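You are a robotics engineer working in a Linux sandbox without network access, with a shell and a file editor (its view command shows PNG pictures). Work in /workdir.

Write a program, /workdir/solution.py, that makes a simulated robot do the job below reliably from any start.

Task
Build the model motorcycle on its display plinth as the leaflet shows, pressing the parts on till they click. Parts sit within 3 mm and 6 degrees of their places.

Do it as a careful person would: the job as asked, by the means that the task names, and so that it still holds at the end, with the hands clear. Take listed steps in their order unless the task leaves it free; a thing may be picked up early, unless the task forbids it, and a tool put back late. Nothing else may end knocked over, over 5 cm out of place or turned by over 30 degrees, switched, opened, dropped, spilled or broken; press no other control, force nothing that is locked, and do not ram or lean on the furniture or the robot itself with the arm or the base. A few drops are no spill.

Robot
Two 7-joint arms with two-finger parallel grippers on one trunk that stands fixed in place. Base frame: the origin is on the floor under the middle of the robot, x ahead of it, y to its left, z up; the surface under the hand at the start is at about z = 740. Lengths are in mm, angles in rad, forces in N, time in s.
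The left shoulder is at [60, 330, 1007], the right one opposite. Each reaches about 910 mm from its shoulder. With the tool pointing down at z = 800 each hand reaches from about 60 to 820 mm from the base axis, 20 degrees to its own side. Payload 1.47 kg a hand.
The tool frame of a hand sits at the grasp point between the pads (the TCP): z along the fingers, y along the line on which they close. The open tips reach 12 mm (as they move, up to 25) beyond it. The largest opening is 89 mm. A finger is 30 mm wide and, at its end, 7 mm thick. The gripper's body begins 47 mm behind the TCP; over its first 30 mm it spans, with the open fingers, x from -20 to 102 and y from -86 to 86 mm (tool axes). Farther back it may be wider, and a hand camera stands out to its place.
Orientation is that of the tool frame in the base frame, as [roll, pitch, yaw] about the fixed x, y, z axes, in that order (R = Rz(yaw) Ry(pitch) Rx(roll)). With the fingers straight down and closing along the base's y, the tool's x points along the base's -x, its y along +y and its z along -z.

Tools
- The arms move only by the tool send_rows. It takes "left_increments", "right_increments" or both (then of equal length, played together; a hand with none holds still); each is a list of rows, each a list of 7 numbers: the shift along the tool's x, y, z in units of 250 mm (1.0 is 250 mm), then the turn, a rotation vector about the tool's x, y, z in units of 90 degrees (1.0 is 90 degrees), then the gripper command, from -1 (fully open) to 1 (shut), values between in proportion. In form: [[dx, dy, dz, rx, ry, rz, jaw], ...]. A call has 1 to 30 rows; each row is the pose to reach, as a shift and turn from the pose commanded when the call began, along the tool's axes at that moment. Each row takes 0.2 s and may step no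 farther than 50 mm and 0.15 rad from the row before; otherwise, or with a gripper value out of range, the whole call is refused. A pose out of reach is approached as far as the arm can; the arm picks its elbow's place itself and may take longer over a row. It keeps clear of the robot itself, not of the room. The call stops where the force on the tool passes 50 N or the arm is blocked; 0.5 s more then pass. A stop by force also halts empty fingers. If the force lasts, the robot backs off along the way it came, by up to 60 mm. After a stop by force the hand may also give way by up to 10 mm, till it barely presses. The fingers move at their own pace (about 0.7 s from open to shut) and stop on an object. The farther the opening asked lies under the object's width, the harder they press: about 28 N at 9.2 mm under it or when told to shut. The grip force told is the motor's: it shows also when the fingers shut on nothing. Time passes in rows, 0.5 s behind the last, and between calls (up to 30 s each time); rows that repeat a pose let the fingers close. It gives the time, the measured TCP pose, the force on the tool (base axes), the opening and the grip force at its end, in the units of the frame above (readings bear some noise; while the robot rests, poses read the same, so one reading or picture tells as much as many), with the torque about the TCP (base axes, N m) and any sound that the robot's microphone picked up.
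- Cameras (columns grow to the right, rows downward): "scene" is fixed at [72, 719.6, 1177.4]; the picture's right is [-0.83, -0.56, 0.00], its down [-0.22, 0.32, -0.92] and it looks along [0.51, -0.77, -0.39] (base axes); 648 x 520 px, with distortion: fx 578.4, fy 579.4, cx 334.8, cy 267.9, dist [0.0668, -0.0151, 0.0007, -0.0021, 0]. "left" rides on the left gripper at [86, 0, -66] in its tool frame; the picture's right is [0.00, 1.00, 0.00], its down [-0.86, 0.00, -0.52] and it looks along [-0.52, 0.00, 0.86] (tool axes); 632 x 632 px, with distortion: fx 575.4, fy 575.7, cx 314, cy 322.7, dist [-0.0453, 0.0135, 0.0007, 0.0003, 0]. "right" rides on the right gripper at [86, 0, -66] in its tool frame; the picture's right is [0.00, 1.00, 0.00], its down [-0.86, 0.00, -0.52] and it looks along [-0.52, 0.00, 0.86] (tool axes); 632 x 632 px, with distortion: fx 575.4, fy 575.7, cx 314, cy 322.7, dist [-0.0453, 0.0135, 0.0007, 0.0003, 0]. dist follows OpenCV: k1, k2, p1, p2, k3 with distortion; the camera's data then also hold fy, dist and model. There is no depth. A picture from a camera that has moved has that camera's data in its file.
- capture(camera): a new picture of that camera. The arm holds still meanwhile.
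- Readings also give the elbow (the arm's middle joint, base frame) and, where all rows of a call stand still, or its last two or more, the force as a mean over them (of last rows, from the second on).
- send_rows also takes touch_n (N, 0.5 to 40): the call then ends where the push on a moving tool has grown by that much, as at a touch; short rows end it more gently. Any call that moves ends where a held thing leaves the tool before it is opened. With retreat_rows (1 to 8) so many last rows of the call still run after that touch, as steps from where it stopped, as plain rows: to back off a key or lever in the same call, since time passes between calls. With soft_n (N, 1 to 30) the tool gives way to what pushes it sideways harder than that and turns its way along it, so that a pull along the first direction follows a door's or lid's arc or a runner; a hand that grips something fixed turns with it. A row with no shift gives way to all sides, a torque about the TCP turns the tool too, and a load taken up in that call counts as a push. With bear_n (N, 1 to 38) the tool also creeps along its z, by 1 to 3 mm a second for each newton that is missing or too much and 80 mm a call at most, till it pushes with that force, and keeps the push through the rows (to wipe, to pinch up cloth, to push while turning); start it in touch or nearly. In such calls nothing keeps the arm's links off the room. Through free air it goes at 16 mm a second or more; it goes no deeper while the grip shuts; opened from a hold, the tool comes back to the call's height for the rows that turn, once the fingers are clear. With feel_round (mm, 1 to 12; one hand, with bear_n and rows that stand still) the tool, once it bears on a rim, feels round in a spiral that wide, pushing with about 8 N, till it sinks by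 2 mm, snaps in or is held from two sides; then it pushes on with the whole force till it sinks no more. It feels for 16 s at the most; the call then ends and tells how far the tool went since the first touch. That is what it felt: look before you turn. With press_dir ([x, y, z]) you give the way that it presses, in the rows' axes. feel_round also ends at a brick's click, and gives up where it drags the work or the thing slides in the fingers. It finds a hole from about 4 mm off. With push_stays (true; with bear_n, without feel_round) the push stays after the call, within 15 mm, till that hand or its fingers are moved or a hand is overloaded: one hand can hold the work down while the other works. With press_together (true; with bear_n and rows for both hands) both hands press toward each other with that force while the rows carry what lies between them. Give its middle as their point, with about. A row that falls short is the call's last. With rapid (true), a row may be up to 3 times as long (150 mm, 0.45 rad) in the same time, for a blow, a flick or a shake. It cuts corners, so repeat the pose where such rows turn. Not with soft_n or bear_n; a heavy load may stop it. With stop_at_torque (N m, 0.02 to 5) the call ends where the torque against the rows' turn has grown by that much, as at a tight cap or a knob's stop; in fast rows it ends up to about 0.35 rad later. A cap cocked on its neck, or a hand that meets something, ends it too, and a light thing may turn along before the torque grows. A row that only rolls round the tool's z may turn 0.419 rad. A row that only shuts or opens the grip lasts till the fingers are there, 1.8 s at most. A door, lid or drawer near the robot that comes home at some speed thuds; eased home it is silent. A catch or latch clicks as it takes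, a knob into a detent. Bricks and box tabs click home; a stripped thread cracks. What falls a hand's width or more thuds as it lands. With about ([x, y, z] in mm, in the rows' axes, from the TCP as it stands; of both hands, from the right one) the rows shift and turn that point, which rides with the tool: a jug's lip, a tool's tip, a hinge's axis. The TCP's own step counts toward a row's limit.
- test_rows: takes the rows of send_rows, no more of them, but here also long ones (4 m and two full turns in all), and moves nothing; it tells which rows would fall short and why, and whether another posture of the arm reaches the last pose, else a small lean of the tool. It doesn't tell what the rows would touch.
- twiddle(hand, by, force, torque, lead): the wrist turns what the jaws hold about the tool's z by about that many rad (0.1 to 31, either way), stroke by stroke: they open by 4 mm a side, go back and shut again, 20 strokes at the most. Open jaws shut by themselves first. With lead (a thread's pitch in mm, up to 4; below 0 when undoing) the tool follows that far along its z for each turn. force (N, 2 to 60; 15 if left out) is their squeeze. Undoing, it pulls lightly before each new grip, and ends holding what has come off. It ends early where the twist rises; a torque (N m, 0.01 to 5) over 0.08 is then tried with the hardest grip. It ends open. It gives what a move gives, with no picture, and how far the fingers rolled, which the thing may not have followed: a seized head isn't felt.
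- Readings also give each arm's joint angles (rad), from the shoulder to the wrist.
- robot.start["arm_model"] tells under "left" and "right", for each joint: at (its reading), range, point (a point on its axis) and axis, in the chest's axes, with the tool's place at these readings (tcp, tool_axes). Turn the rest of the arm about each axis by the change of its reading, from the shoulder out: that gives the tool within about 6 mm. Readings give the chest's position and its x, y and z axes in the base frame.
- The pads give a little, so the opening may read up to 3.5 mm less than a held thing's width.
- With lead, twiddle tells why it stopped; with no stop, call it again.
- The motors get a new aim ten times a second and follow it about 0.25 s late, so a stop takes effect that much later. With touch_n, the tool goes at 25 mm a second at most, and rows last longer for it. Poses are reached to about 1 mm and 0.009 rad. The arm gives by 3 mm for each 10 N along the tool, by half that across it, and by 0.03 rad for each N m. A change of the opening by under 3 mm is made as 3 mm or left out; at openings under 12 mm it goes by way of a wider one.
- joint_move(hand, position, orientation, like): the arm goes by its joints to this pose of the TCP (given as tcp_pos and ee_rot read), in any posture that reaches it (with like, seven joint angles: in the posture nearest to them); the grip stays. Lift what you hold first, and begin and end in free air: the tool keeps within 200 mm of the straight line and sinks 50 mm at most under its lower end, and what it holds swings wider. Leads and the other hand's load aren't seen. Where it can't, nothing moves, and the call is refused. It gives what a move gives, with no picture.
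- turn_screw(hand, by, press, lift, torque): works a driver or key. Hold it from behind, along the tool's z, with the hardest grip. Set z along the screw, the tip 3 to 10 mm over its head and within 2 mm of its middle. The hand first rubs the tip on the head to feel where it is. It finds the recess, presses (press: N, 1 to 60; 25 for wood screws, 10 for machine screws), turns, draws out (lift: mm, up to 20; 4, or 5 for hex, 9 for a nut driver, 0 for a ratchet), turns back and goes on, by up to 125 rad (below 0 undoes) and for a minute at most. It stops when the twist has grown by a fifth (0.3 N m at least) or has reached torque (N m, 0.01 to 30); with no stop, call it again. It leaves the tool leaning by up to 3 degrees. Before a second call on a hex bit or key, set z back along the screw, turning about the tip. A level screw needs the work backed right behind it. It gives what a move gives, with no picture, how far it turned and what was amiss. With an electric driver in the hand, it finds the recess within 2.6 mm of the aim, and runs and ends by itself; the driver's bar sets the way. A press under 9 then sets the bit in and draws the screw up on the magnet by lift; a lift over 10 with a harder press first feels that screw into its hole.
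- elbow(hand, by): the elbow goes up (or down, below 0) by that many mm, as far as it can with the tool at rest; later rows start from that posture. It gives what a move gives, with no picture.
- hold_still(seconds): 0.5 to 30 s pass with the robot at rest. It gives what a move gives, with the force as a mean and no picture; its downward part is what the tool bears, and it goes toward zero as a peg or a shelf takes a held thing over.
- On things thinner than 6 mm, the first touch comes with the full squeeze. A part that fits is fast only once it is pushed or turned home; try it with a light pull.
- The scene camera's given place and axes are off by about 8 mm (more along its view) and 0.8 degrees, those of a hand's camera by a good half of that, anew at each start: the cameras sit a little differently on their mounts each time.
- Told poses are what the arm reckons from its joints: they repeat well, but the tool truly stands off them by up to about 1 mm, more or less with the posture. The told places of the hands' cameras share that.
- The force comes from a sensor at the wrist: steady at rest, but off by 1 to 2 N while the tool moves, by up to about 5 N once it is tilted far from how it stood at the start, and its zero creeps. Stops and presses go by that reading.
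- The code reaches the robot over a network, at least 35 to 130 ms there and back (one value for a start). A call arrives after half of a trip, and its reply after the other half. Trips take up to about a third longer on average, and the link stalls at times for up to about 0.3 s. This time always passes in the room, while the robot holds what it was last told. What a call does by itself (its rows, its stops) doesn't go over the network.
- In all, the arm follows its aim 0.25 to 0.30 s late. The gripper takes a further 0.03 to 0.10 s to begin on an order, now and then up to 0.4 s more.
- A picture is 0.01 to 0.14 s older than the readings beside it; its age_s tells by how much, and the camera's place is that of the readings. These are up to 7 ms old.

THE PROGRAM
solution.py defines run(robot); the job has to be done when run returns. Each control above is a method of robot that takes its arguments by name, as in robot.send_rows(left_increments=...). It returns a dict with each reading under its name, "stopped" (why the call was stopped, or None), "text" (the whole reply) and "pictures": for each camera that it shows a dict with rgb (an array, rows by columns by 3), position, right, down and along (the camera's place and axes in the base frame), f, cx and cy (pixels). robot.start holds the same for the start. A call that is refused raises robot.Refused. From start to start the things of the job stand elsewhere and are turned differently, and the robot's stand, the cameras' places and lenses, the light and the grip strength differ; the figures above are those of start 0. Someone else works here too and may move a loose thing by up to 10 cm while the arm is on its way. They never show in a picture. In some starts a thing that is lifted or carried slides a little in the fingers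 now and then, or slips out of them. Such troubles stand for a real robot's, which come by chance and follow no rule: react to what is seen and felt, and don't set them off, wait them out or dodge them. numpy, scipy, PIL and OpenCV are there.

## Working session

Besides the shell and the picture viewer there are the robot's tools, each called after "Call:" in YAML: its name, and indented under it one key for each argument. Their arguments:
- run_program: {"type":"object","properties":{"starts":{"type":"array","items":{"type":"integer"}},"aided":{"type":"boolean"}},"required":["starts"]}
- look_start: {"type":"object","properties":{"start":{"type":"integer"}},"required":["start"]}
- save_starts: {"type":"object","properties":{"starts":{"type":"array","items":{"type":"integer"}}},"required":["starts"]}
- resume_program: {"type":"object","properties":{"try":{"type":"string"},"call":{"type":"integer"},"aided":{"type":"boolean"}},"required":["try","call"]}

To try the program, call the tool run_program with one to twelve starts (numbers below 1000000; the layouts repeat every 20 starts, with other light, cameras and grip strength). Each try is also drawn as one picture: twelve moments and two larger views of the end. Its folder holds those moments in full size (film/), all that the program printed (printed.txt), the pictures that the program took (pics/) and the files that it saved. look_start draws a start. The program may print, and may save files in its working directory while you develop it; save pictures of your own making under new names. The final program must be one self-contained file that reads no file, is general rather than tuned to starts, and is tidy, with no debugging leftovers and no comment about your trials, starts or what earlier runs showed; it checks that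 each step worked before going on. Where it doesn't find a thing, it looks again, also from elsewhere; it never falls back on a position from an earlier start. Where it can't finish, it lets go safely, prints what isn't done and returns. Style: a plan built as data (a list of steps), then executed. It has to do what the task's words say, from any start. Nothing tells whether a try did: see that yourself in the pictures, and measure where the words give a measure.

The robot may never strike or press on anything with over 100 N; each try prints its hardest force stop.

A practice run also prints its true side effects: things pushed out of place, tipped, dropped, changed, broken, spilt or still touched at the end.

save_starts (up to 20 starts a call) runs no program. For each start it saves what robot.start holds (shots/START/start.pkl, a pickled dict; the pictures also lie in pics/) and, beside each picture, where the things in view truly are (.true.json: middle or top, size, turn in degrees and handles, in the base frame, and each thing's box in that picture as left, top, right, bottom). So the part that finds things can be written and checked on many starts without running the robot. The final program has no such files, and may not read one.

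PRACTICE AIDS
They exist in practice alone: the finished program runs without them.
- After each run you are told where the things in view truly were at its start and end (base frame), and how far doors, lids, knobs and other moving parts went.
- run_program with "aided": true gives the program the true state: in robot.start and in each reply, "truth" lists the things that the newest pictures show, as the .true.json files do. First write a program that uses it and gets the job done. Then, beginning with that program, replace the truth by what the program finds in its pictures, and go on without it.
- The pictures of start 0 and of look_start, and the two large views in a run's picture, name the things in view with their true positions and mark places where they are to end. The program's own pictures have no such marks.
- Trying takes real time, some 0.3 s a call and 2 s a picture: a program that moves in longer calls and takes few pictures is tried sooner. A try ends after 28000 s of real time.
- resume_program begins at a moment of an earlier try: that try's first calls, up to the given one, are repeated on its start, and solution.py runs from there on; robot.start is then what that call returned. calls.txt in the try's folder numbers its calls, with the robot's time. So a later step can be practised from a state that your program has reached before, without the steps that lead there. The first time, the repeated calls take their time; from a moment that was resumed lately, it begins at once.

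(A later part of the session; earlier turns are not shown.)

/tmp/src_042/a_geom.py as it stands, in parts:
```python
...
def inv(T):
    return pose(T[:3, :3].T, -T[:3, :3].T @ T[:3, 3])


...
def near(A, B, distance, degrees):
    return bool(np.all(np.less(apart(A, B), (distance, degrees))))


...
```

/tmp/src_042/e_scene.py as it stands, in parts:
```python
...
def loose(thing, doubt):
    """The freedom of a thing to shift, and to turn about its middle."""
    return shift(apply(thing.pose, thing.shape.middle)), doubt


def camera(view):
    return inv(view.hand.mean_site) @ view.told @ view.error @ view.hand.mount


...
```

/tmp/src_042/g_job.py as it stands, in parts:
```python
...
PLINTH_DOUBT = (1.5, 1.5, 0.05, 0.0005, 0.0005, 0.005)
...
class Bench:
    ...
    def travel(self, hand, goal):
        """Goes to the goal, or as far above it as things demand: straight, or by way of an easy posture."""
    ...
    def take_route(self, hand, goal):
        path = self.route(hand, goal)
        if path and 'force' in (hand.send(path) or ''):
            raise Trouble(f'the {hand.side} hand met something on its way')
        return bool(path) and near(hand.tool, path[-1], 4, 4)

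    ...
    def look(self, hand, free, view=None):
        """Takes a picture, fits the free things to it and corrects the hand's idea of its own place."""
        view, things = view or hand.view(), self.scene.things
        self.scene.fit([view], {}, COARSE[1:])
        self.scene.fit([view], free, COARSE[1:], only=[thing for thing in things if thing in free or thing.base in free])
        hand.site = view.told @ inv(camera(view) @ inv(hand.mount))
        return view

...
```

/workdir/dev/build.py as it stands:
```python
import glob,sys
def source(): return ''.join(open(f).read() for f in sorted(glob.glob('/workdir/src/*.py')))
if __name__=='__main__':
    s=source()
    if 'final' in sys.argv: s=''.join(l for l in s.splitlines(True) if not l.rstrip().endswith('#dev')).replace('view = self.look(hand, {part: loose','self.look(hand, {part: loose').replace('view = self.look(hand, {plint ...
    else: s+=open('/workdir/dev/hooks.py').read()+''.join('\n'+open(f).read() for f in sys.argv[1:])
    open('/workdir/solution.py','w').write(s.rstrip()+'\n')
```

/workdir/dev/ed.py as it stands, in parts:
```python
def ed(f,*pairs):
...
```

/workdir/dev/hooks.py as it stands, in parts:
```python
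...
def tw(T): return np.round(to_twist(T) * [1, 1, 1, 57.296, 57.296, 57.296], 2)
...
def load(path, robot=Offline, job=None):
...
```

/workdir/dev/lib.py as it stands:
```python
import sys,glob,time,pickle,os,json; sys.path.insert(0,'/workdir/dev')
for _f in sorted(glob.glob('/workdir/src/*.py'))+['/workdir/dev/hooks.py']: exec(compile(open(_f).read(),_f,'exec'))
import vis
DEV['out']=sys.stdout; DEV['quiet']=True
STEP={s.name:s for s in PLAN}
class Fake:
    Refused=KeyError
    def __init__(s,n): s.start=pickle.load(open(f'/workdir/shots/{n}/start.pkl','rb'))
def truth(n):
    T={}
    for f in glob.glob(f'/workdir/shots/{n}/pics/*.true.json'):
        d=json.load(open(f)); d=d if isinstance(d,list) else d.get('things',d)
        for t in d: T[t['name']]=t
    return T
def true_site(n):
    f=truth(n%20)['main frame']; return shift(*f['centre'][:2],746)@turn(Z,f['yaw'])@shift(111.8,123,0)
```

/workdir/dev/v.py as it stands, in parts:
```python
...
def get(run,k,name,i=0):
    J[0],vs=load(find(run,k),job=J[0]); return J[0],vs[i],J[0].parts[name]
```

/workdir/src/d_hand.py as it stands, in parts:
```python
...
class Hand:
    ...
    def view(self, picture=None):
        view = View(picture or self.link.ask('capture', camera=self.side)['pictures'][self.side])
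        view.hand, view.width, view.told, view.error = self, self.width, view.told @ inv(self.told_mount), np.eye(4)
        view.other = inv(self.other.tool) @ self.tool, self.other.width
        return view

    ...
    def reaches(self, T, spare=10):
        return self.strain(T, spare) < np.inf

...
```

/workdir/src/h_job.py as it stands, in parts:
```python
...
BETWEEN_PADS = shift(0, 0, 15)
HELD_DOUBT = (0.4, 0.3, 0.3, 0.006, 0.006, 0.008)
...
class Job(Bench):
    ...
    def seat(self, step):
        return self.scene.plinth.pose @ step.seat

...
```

```bash
cd /workdir; grep -a "TROUBLE the plinth" -B6 -A12 runs/042_start126/log.txt | cut -c1-150; grep -a "^61[0-9] \|^6[23][0-9] " runs/042_start122/log.txt | tail -22 | cut -c1-260; grep -a "TROUBLE the handlebar" -B19 -A9 runs/042_start127/log.txt | cut -c1-130 | awk '!s[$0]++'; ls runs/042_start126 | grep -i pann
```

```text
529 650s grasped 55.9 56.8 27.3 [-0.37 -0.44 -0.19  0.06 -0.02 -0.21]
531 651s inhand [ 0.07 -0.51 -0.63 -0.14 -0.01 -0.11] 0.8 plinth [-1.33  0.27 -0.13] 0.0
534 654s inhand [ 0.18 -0.02 -0.24  0.01 -0.16  0.03] 0.77 plinth [-1.29 -0.   -0.25] 0.61
534 654s at [-1.14 -6.23 64.26 -0.01 -0.24  0.27]
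536 656s slid? 7.08 0.99 0.69 [-0.11  0.01  0.1   0.01 -0.21  0.01]
536 656s inhand [-0.05  0.01  0.09  0.01 -0.1  -0.  ] 0.68 plinth [0.   0.81 0.01] 0.6
536 656s TROUBLE the plinth is no longer where it was
542 664s    short right 6 right hand would fall short: row 5, 6 (row 5: the arm is stretched; short by 30.0 mm and 0.122 rad; no clear posture reaches
543 664s    short right 24 right hand would fall short: row 20, 21, 22, 23, 24 (row 20: the arm is stretched; short by 9.0 mm and 0.262 rad; no clear 
544 664s    short right 24 right hand would fall short: row 20, 21, 22, 23, 24 (row 20: the arm is stretched; short by 9.0 mm and 0.297 rad; no clear 
551 674s == saved s100_locate_plinth.pkl cpu 65 MB 270
551 674s recognise plinth 140 False 306 0.74 [ 0.43  1.63 24.67] [-0. -0.  1.]
555 692s    short right 7 right hand would fall short: row 3, 4, 5, 6, 7 (row 3: the arm is stretched; short by 10.0 mm and 0.035 rad; no clear postur
556 692s    short right 24 right hand would fall short: row 11, 12, 13, 14, 15, 16, 17, 18, 19, 20, 21, 22, 23, 24 (row 11: joint 7 at its end (1 is a
557 692s    short right 24 right hand would fall short: row 12, 13, 14, 15, 16, 17, 18, 19, 20, 21, 22, 23, 24 (row 12: the arm is stretched; short by
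564 702s == saved s101_close_plinth.pkl cpu 82 MB 270
564 702s recognise plinth 14 False 306 0.82 [ 0.4   1.63 24.72] [-0. -0.  1.]
564 702s ##### right pannier 2
569 726s inhand [ 0.1  -0.01 -0.14 -0.02  0.02  0.01] 0.77 plinth [ 0.24  1.25 -0.55] 0.76
612 743s height [ 0.42 -0.25  0.35  0.4   0.17 -0.11] [ 0.53 -1.62  8.81]
612 743s    push 0 [ 0.53 -1.62  8.81] 0.0 [0. 0.]
613 744s    push 0 [-0.09  0.01  2.5 ] -0.1 [-0.01  0.1 ]
616 747s after [ 0.01 -0.04  0.4   0.36 -0.26  0.5 ] 0.86 plinth [-0.46  1.87  0.03]
616 747s == saved s111_pillion_pad.pkl cpu 80 MB 261
619 751s    short left_ 28 left hand would fall short: row 27, 28 (row 27: joint 7 at its end (1 is at the shoulder); short by 0.0 mm and 0.122 rad; another posture of the arm reaches the last pose)
620 751s    short left_ 28 left hand would fall short: row 27, 28 (row 27: joint 7 at its end (1 is at the shoulder); short by 15.0 mm and 0.087 rad; another posture of the arm reaches the last pose)
621 751s    short left_ 23 left hand would fall short: row 23 (row 23: joint 7 at its end (1 is at the shoulder); short by 6.0 mm and 0.105 rad; another posture of the arm reaches the last pose)
621 751s swing left [ -57.1  -104.89  269.33 -122.05  122.05   10.68] False
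624 753s    short left_ 20 left hand would fall short: row 20 (row 20: joint 7 at its end (1 is at the shoulder); short by 0.0 mm and 0.122 rad; another posture of the arm reaches the last pose)
625 753s    short left_ 20 left hand would fall short: row 20 (row 20: joint 7 at its end (1 is at the shoulder); short by 11.0 mm and 0.087 rad; another posture of the arm reaches the last pose)
626 753s    short left_ 23 left hand would fall short: row 23 (row 23: joint 7 at its end (1 is at the shoulder); short by 4.0 mm and 0.105 rad; another posture of the arm reaches the last pose)
626 753s swing left [ -57.1  -104.89  269.33 -122.05  122.05   10.68] False
630 759s    short left_ 23 left hand would fall short: row 12, 13, 14, 15, 16, 17, 18, 19, 20, 21, 22, 23 (row 12: joint 7 at its end (1 is at the shoulder); short by 7.0 mm and 2.513 rad; another posture of the arm reaches the last pose)
631 759s    short left_ 11 left hand would fall short: row 9, 10, 11 (row 9: joint 7 at its end (1 is at the shoulder); short by 11.0 mm and 0.0 rad; another posture of the arm reaches the last pose)
632 759s    short left_ 24 left hand would fall short: row 5, 6, 7, 8, 9, 10, 11, 12, 24 (row 5: joint 2, 7 at its end (1 is at the shoulder); short by 17.0 mm and 0.279 rad; another posture of the arm reaches the last pose)
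632 759s swing left [ -57.1  -104.89  269.33 -122.05  122.05   10.68] True
635 764s    short left_ 20 left hand would fall short: row 20 (row 20: joint 7 at its end (1 is at the shoulder); short by 1.0 mm and 0.122 rad; another posture of the arm reaches the last pose)
636 764s    short left_ 20 left hand would fall short: row 20 (row 20: joint 7 at its end (1 is at the shoulder); short by 11.0 mm and 0.087 rad; another posture of the arm reaches the last pose)
637 764s    short left_ 23 left hand would fall short: row 23 (row 23: joint 7 at its end (1 is at the shoulder); short by 4.0 mm and 0.105 rad; another posture of the arm reaches the last pose)
637 764s TROUBLE the left hand does not get to where it is needed
639 766s END ['snap', 'snap', 'snap', 'snap', 'snap', 'snap', 'snap', 'snap', 'snap', 'snap'] 0 []
441 528s ##### handlebar 0
446 535s laid right cost 0.0 [ 0.08  0.31  0.08  0.02 -0.01  0.08] 0.74
449 540s grasped 10.4 10.4 28.0 [-0.35  0.05  0.35 -0.15  0.21  0.12]
451 541s inhand [-0.34  0.28 -0.54  0.07 -0.06 -0.5 ] 0.72 plinth [-0.2   0.89 -0.05] 0.0
454 545s inhand [ 0.01  0.03 -0.15  0.05 -0.17  0.06] 0.72 plinth [-0.21  1.01  0.01] 0.76
454 545s at [-0.22 -3.73 37.14 -0.09  0.11 -0.04]
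456 547s slid? 8.37 0.99 0.71 [-0.   -0.02 -0.36  0.06 -0.33  0.04]
456 547s inhand [ 0.04 -0.02 -0.09  0.03 -0.07  0.04] 0.71 plinth [-0.27  1.18  0.05] 0.69
456 547s at [-0.52  0.89 15.43 -0.17  0.22 -0.16]
457 550s height [-0.33 -0.68  8.33  0.23 -0.01  0.35] [0. 0. 0.]
458 551s height [-0.35 -0.22  5.63  0.17  0.1   0.06] [-0.2   0.02  0.2 ]
458 551s    push 9 [-0.2   0.02  0.2 ] 0.0 [0. 0.]
459 552s    push 9 [ 0.12 -1.11  5.7 ] 0.1 [0.01 0.1 ]
460 553s    push 9 [ 0.53 -0.95  8.2 ] 0.1 [-0.  0.]
460 553s height [-0.35 -0.05  5.53  0.46  0.1   0.06] [ 0.53 -0.95  8.2 ]
461 555s TROUBLE the handlebar missed its pegs
461 555s ##### handlebar 1
464 556s slid? 8.42 1.0 0.71 [-0.03  0.02 -0.03 -0.03 -0.05  0.04]
464 556s inhand [-0.06 -0.    0.01 -0.02 -0.07  0.03] 0.72 plinth [-0.28  1.54  0.08] 0.73
464 556s at [-0.16  0.57 36.41 -0.3  -0.1  -0.04]
466 559s slid? 8.39 1.0 0.72 [ 0.02 -0.03  0.16  0.03  0.14  0.  ]
466 559s inhand [ 0.01 -0.02  0.09  0.02  0.11  0.02] 0.71 plinth [-0.32  1.8   0.09] 0.71
466 559s at [-0.67  0.64 16.09  0.39  0.2   0.04]
467 562s height [ 0.11 -1.06  7.89  0.09 -0.31 -0.48] [0. 0. 0.]
468 563s height [ 0.33  0.19  1.49 -0.3  -0.14  0.04] [0.21 0.18 1.1 ]
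s092_v_right_pannier_laid.pkl
s093_locate_right_pannier.pkl
s094_close_right_pannier.pkl
s095_v_found_right_pannier.pkl
s096_v_right_pannier_laid.pkl
s097_v_right_pannier.pkl
s098_v_right_pannier.pkl
s099_v_right_pannier.pkl
s103_v_right_pannier.pkl
s104_v_right_pannier.pkl
s105_v_right_pannier_after.pkl
s106_right_pannier.pkl
s107_v_left_pannier_laid.pkl
s108_v_left_pannier.pkl
s109_v_left_pannier.pkl
s110_v_left_pannier.pkl
s111_v_left_pannier_after.pkl
s112_left_pannier.pkl
```

```bash
cd /workdir/dev; python v.py 042_start126 98 99; cat > t1.py <<'E'
from v import *
for k in (98,99,103,104):
    job,v,p=get('042_start126',k,'right pannier')
    print(k,{t.name[:7]:(round(float(t.score),2),int(t.seen)) for t in job.scene.things if t.seen>5}, tw(v.error))
E
python t1.py; sed -n 58,135p ../src/e_scene.py
```

```text
98 {'wide wh': (0.59, 102), 'frame': (0.49, 93), 'exhaust': (0.61, 29), 'fender': (0.73, 833), 'saddle': (0.71, 81), 'right p': (0.77, 397), 'left pa': (0.77, 99), 'pillion': (0.8, 78)} [-2.64 -2.04  0.17 -0.04  0.22 -0.14]
99 {'wide wh': (0.26, 33), 'frame': (0.39, 169), 'fender': (0.38, 886), 'right p': (0.68, 329), 'left pa': (0.69, 24), 'pillion': (0.7, 55)} [ 0.15 -0.86 -2.62 -0.06  0.61 -0.1 ]
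103 {'wide wh': (0.33, 109), 'frame': (0.7, 71), 'exhaust': (0.64, 31), 'fender': (0.74, 828), 'saddle': (0.77, 85), 'right p': (0.77, 394), 'left pa': (0.79, 103), 'pillion': (0.91, 66)} [-0.41 -0.57  0.57  0.1  -0.16 -0.07]
104 {'wide wh': (0.38, 52), 'frame': (0.79, 158), 'fender': (0.64, 770), 'right p': (0.7, 329), 'left pa': (0.77, 21), 'pillion': (0.86, 56)} [-0.27 -0.4   0.09 -0.02  0.16 -0.05]
class Scene:
    def __init__(self):
        self.board, self.plinth = Thing('board', BOARD, np.eye(4)), Thing('plinth', PLINTH, np.eye(4))
        self.things = [self.board, self.plinth] + [Thing('stand', solids, np.eye(4)) for solids in STANDS]
        self.leaflet = Shape(LEAFLET)
        self.floors = [(Shape(TABLE), np.eye(4)), (self.board.shape, np.eye(4))]

    def in_view(self, view):
        """The known things that may show in a picture, with their poses in the camera's frame."""
        back, shown = inv(camera(view)), {}
        for thing in self.things:
            T = inv(view.hand.mount) @ thing.pose if thing.hand is view.hand else back @ thing.place
            centre = apply(T, thing.shape.middle)
            if thing.shown and np.abs(centre[:2]).max() < 0.6 * centre[2] + 1.2 * thing.shape.radius:
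                shown[thing] = T
        return shown

    def covers(self, view, shown):
        fingers = gripper(inv(view.hand.mount), view.width, FINGER_SHADOW)[:2]
        tool, width = view.other
        other = gripper(inv(tool @ view.hand.mount), width, FINGER_SHADOW) if np.linalg.norm(tool[:3, 3]) < 300 else []
        return [(thing.shape, T) for thing, T in shown.items()] + fingers + other

    def fit(self, views, free, levels=FINE, doubt=ARM_DOUBT, calibrate=False, only=None):
        """Moves the free things, and the cameras a little, till the models' edges lie on those in the pictures.

        free maps a thing to (frame, doubt): how far it may shift and turn along that frame's axes. With calibrate,
        the place of the camera on the hand and that of the board are found too. Each thing gets a score, the
        share of its edges that the pictures bear out, and the number of its edge points that were seen."""
        hand = views[0].hand
        doubts = {**{view: doubt for view in views}, **{thing: d for thing, (_, d) in free.items()}}
        if calibrate:
            doubts.update(site=(20, 20, 10, 0.01, 0.01, 0.05), mount=(6, 6, 8, 0.01, 0.01, 0.01))
        slot = {key: slice(6 * k, 6 * k + 6) for k, key in enumerate(doubts)}
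        stiff = np.concatenate(list(doubts.values())).clip(1e-5) ** -2.0
        total = np.zeros(len(stiff))
        for reach, spread in levels:
            found = []
            for view in views:
                shown = self.in_view(view)
                covers, far = self.covers(view, shown), 150 + 2.0 * abs(camera(view)[2, 3])
                for thing, T in shown.items():
                    if only and thing not in only:
                        continue
                    pick, pixels, normal, slope = view.edges(thing.shape, T, covers, 8 if thing is self.board else 3.5, coarse=spread > 2)
                    points = apply(T, thing.shape.points[pick])
                    near = points[:, 2] < far
                    if near.sum() < 4:
                        continue
                    frames = {}
                    if thing in free:
                        frames[thing] = 1, T @ inv(thing.pose) @ free[thing][0]
                    if thing.base in free:
                        frames[thing.base] = 1, inv(camera(view)) @ free[thing.base][0]
                    if thing.hand is not view.hand:
                        frames[view] = -1, inv(view.hand.mount)
                    if calibrate:
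                        frames.update(site=(1, inv(camera(view))), mount=(-1, np.eye(4)))
                    J = np.zeros((near.sum(), len(stiff)))
                    for key, (sign, frame) in frames.items():
                        pull = sign * slope[near] @ frame[:3, :3]
                        J[:, slot[key]] = np.c_[pull, np.cross(apply(inv(frame), points[near]), pull)]
                    worth = np.where(thing.shape.paint[pick[near]] == 'fins', FIN_WORTH, 1)
                    found.append((thing, J, *view.steps(pixels[near], normal[near], reach), worth))
            for thing in only or self.things:
                thing.score, thing.seen = 0.0, 0
            if not found:
                return
            J, where, strength = (np.vstack([entry[k] for entry in found]) for k in (1, 2, 3))
            change = np.zeros(len(stiff))
            for _ in range(6):
                offset, weight = match(where, strength, J @ change, spread)
                weighted = J.T * weight / (4 * spread ** 2 + 1)
                change = np.linalg.solve(weighted @ J + np.diag(stiff), weighted @ offset - stiff * total)
            total += change
            for view in views:
                view.error = view.error @ from_twist(change[slot[view]])
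            for thing, (frame, _) in free.items():
```

View /tmp/a.png

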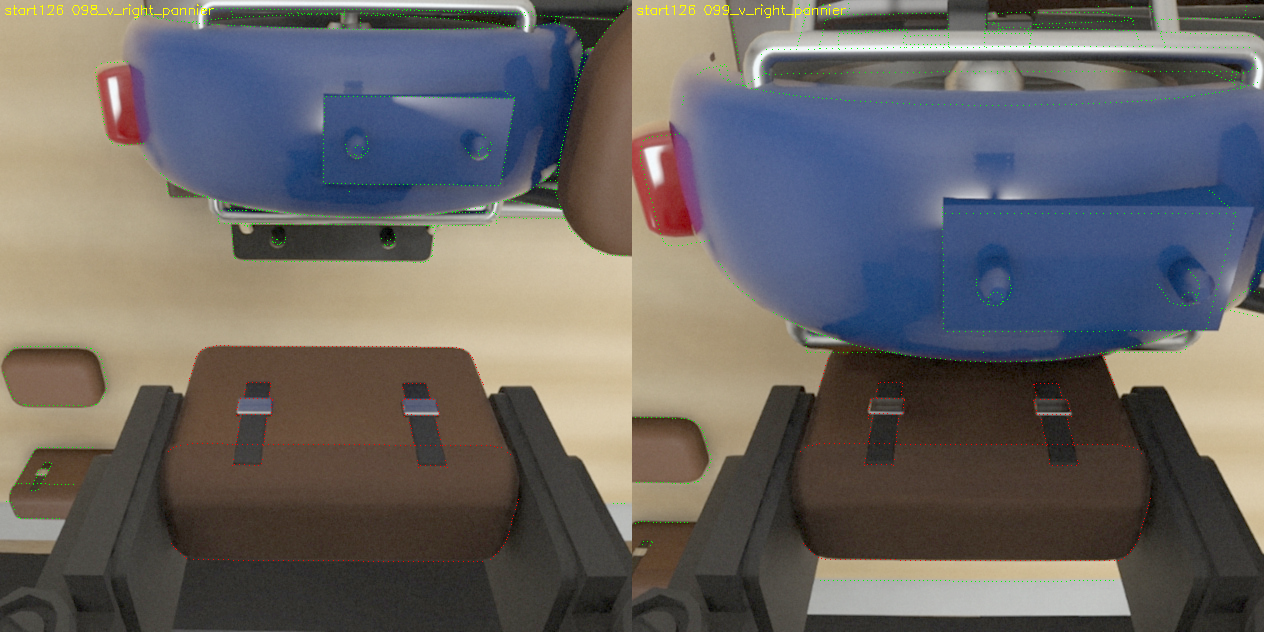

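```bash
cd /workdir/dev; cat > t1.py <<'E'
from v import *
job=None; R=[]
for d in sorted(glob.glob('/workdir/runs/042_start*')):
    fs=sorted(glob.glob(d+'/s[0-9]*_v_*.pkl'))
    for i in range(2,len(fs)):
        if not fs[i].endswith('_after.pkl'): continue
        name=os.path.basename(fs[i])[7:-10].replace('_',' '); res=[]
        for carry in (0,1):
            job,(a,)=load(fs[i-2],job=job); pl=job.scene.plinth; P=pl.pose; part=job.parts[name]; held=part.pose
            job,(b,)=load(fs[i-1],job=job); pl.pose=P; part.pose=held
            b.error=a.error if carry else np.eye(4)
            job.look(b.hand,{part:(BETWEEN_PADS,HELD_DOUBT),pl:loose(pl,PLINTH_DOUBT)},b)
            th=[t for t in job.scene.things if pl in (t,t.base)]
            res.append((sum(t.score*t.seen for t in th)/sum(t.seen for t in th),tw(inv(job.seat(STEP[name]))@part.place)))
        dd=res[1][1]-res[0][1]; R.append((res[0][0],res[1][0],*dd))
        if abs(res[0][0]-res[1][0])>0.04 or np.abs(dd[:2]).max()>0.35: print(d[-3:],name,round(res[0][0],2),round(res[1][0],2),dd,tw(a.error)[:3])
R=np.array(R); print(len(R),R.mean(0),R.std(0))
E
time python t1.py
```

```text
129 right pannier 0.37 0.73 [-1.09 -2.36 -2.89  0.11  0.05 -0.92] [-3.2 -2.3  0.1]
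204 [ 0.76  0.77 -0.01 -0.02 -0.02  0.01 -0.01 -0.01] [0.06 0.06 0.09 0.17 0.21 0.05 0.03 0.07]
real	2m19.050s
user	3m3.304s
sys	0m0.275s
```

```bash
cd /workdir/dev; cat > e1.py <<'E'
from ed import ed
ed('d_hand',"""        start = link.robot.start
""","""        self.last_look = np.eye(4), np.eye(4)       # the tool's told pose at the last look, and how far it truly stood off it
        start = link.robot.start
""",
"""        view.hand, view.width, view.told, view.error = self, self.width, view.told @ inv(self.told_mount), np.eye(4)
""","""        view.hand, view.width, view.told = self, self.width, view.told @ inv(self.told_mount)
        view.error = self.last_look[1] if near(view.told, self.last_look[0], 130, 10) else np.eye(4)
""")
ed('g_job',"""        hand.site = view.told @ inv(camera(view) @ inv(hand.mount))
""","""        hand.site, hand.last_look = view.told @ inv(camera(view) @ inv(hand.mount)), (view.told, view.error)
""",
"""        self.travel(hand, next((goal for goal in goals if hand.reaches(goal, 15)), goals[-1]))
""","""        goals = list(islice((goal for goal in goals if hand.reaches(goal, 15)), 3)) or goals[-1:]
        if not any(self.take_route(hand, goal) for goal in goals):
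            self.travel(hand, goals[0])
""")
ed('a_geom',"import product, takewhile","import islice, product, takewhile")
E
python e1.py; sed -n 1,25p ../src/a_geom.py; python mock.py 2 2>&1 | tail; python build.py
```

```text
import re
from collections import Counter, namedtuple
from contextlib import suppress
from functools import lru_cache
from itertools import islice, product, takewhile

import cv2
import numpy as np
from scipy.spatial import ConvexHull
from scipy.spatial.transform import Rotation

# ---------------------------------------------------------------- poses (4 x 4, mm)

X, Y, Z = np.eye(3)


def pose(R=np.eye(3), p=(0, 0, 0)):
    T = np.eye(4)
    T[:3, :3], T[:3, 3] = R, p
    return T


def shift(x, y=None, z=None):
    return pose(p=x if y is None else (x, y, z))

layout 2 [ 583.98 -140.08  -93.  ]
  time 385 cpu 22
```

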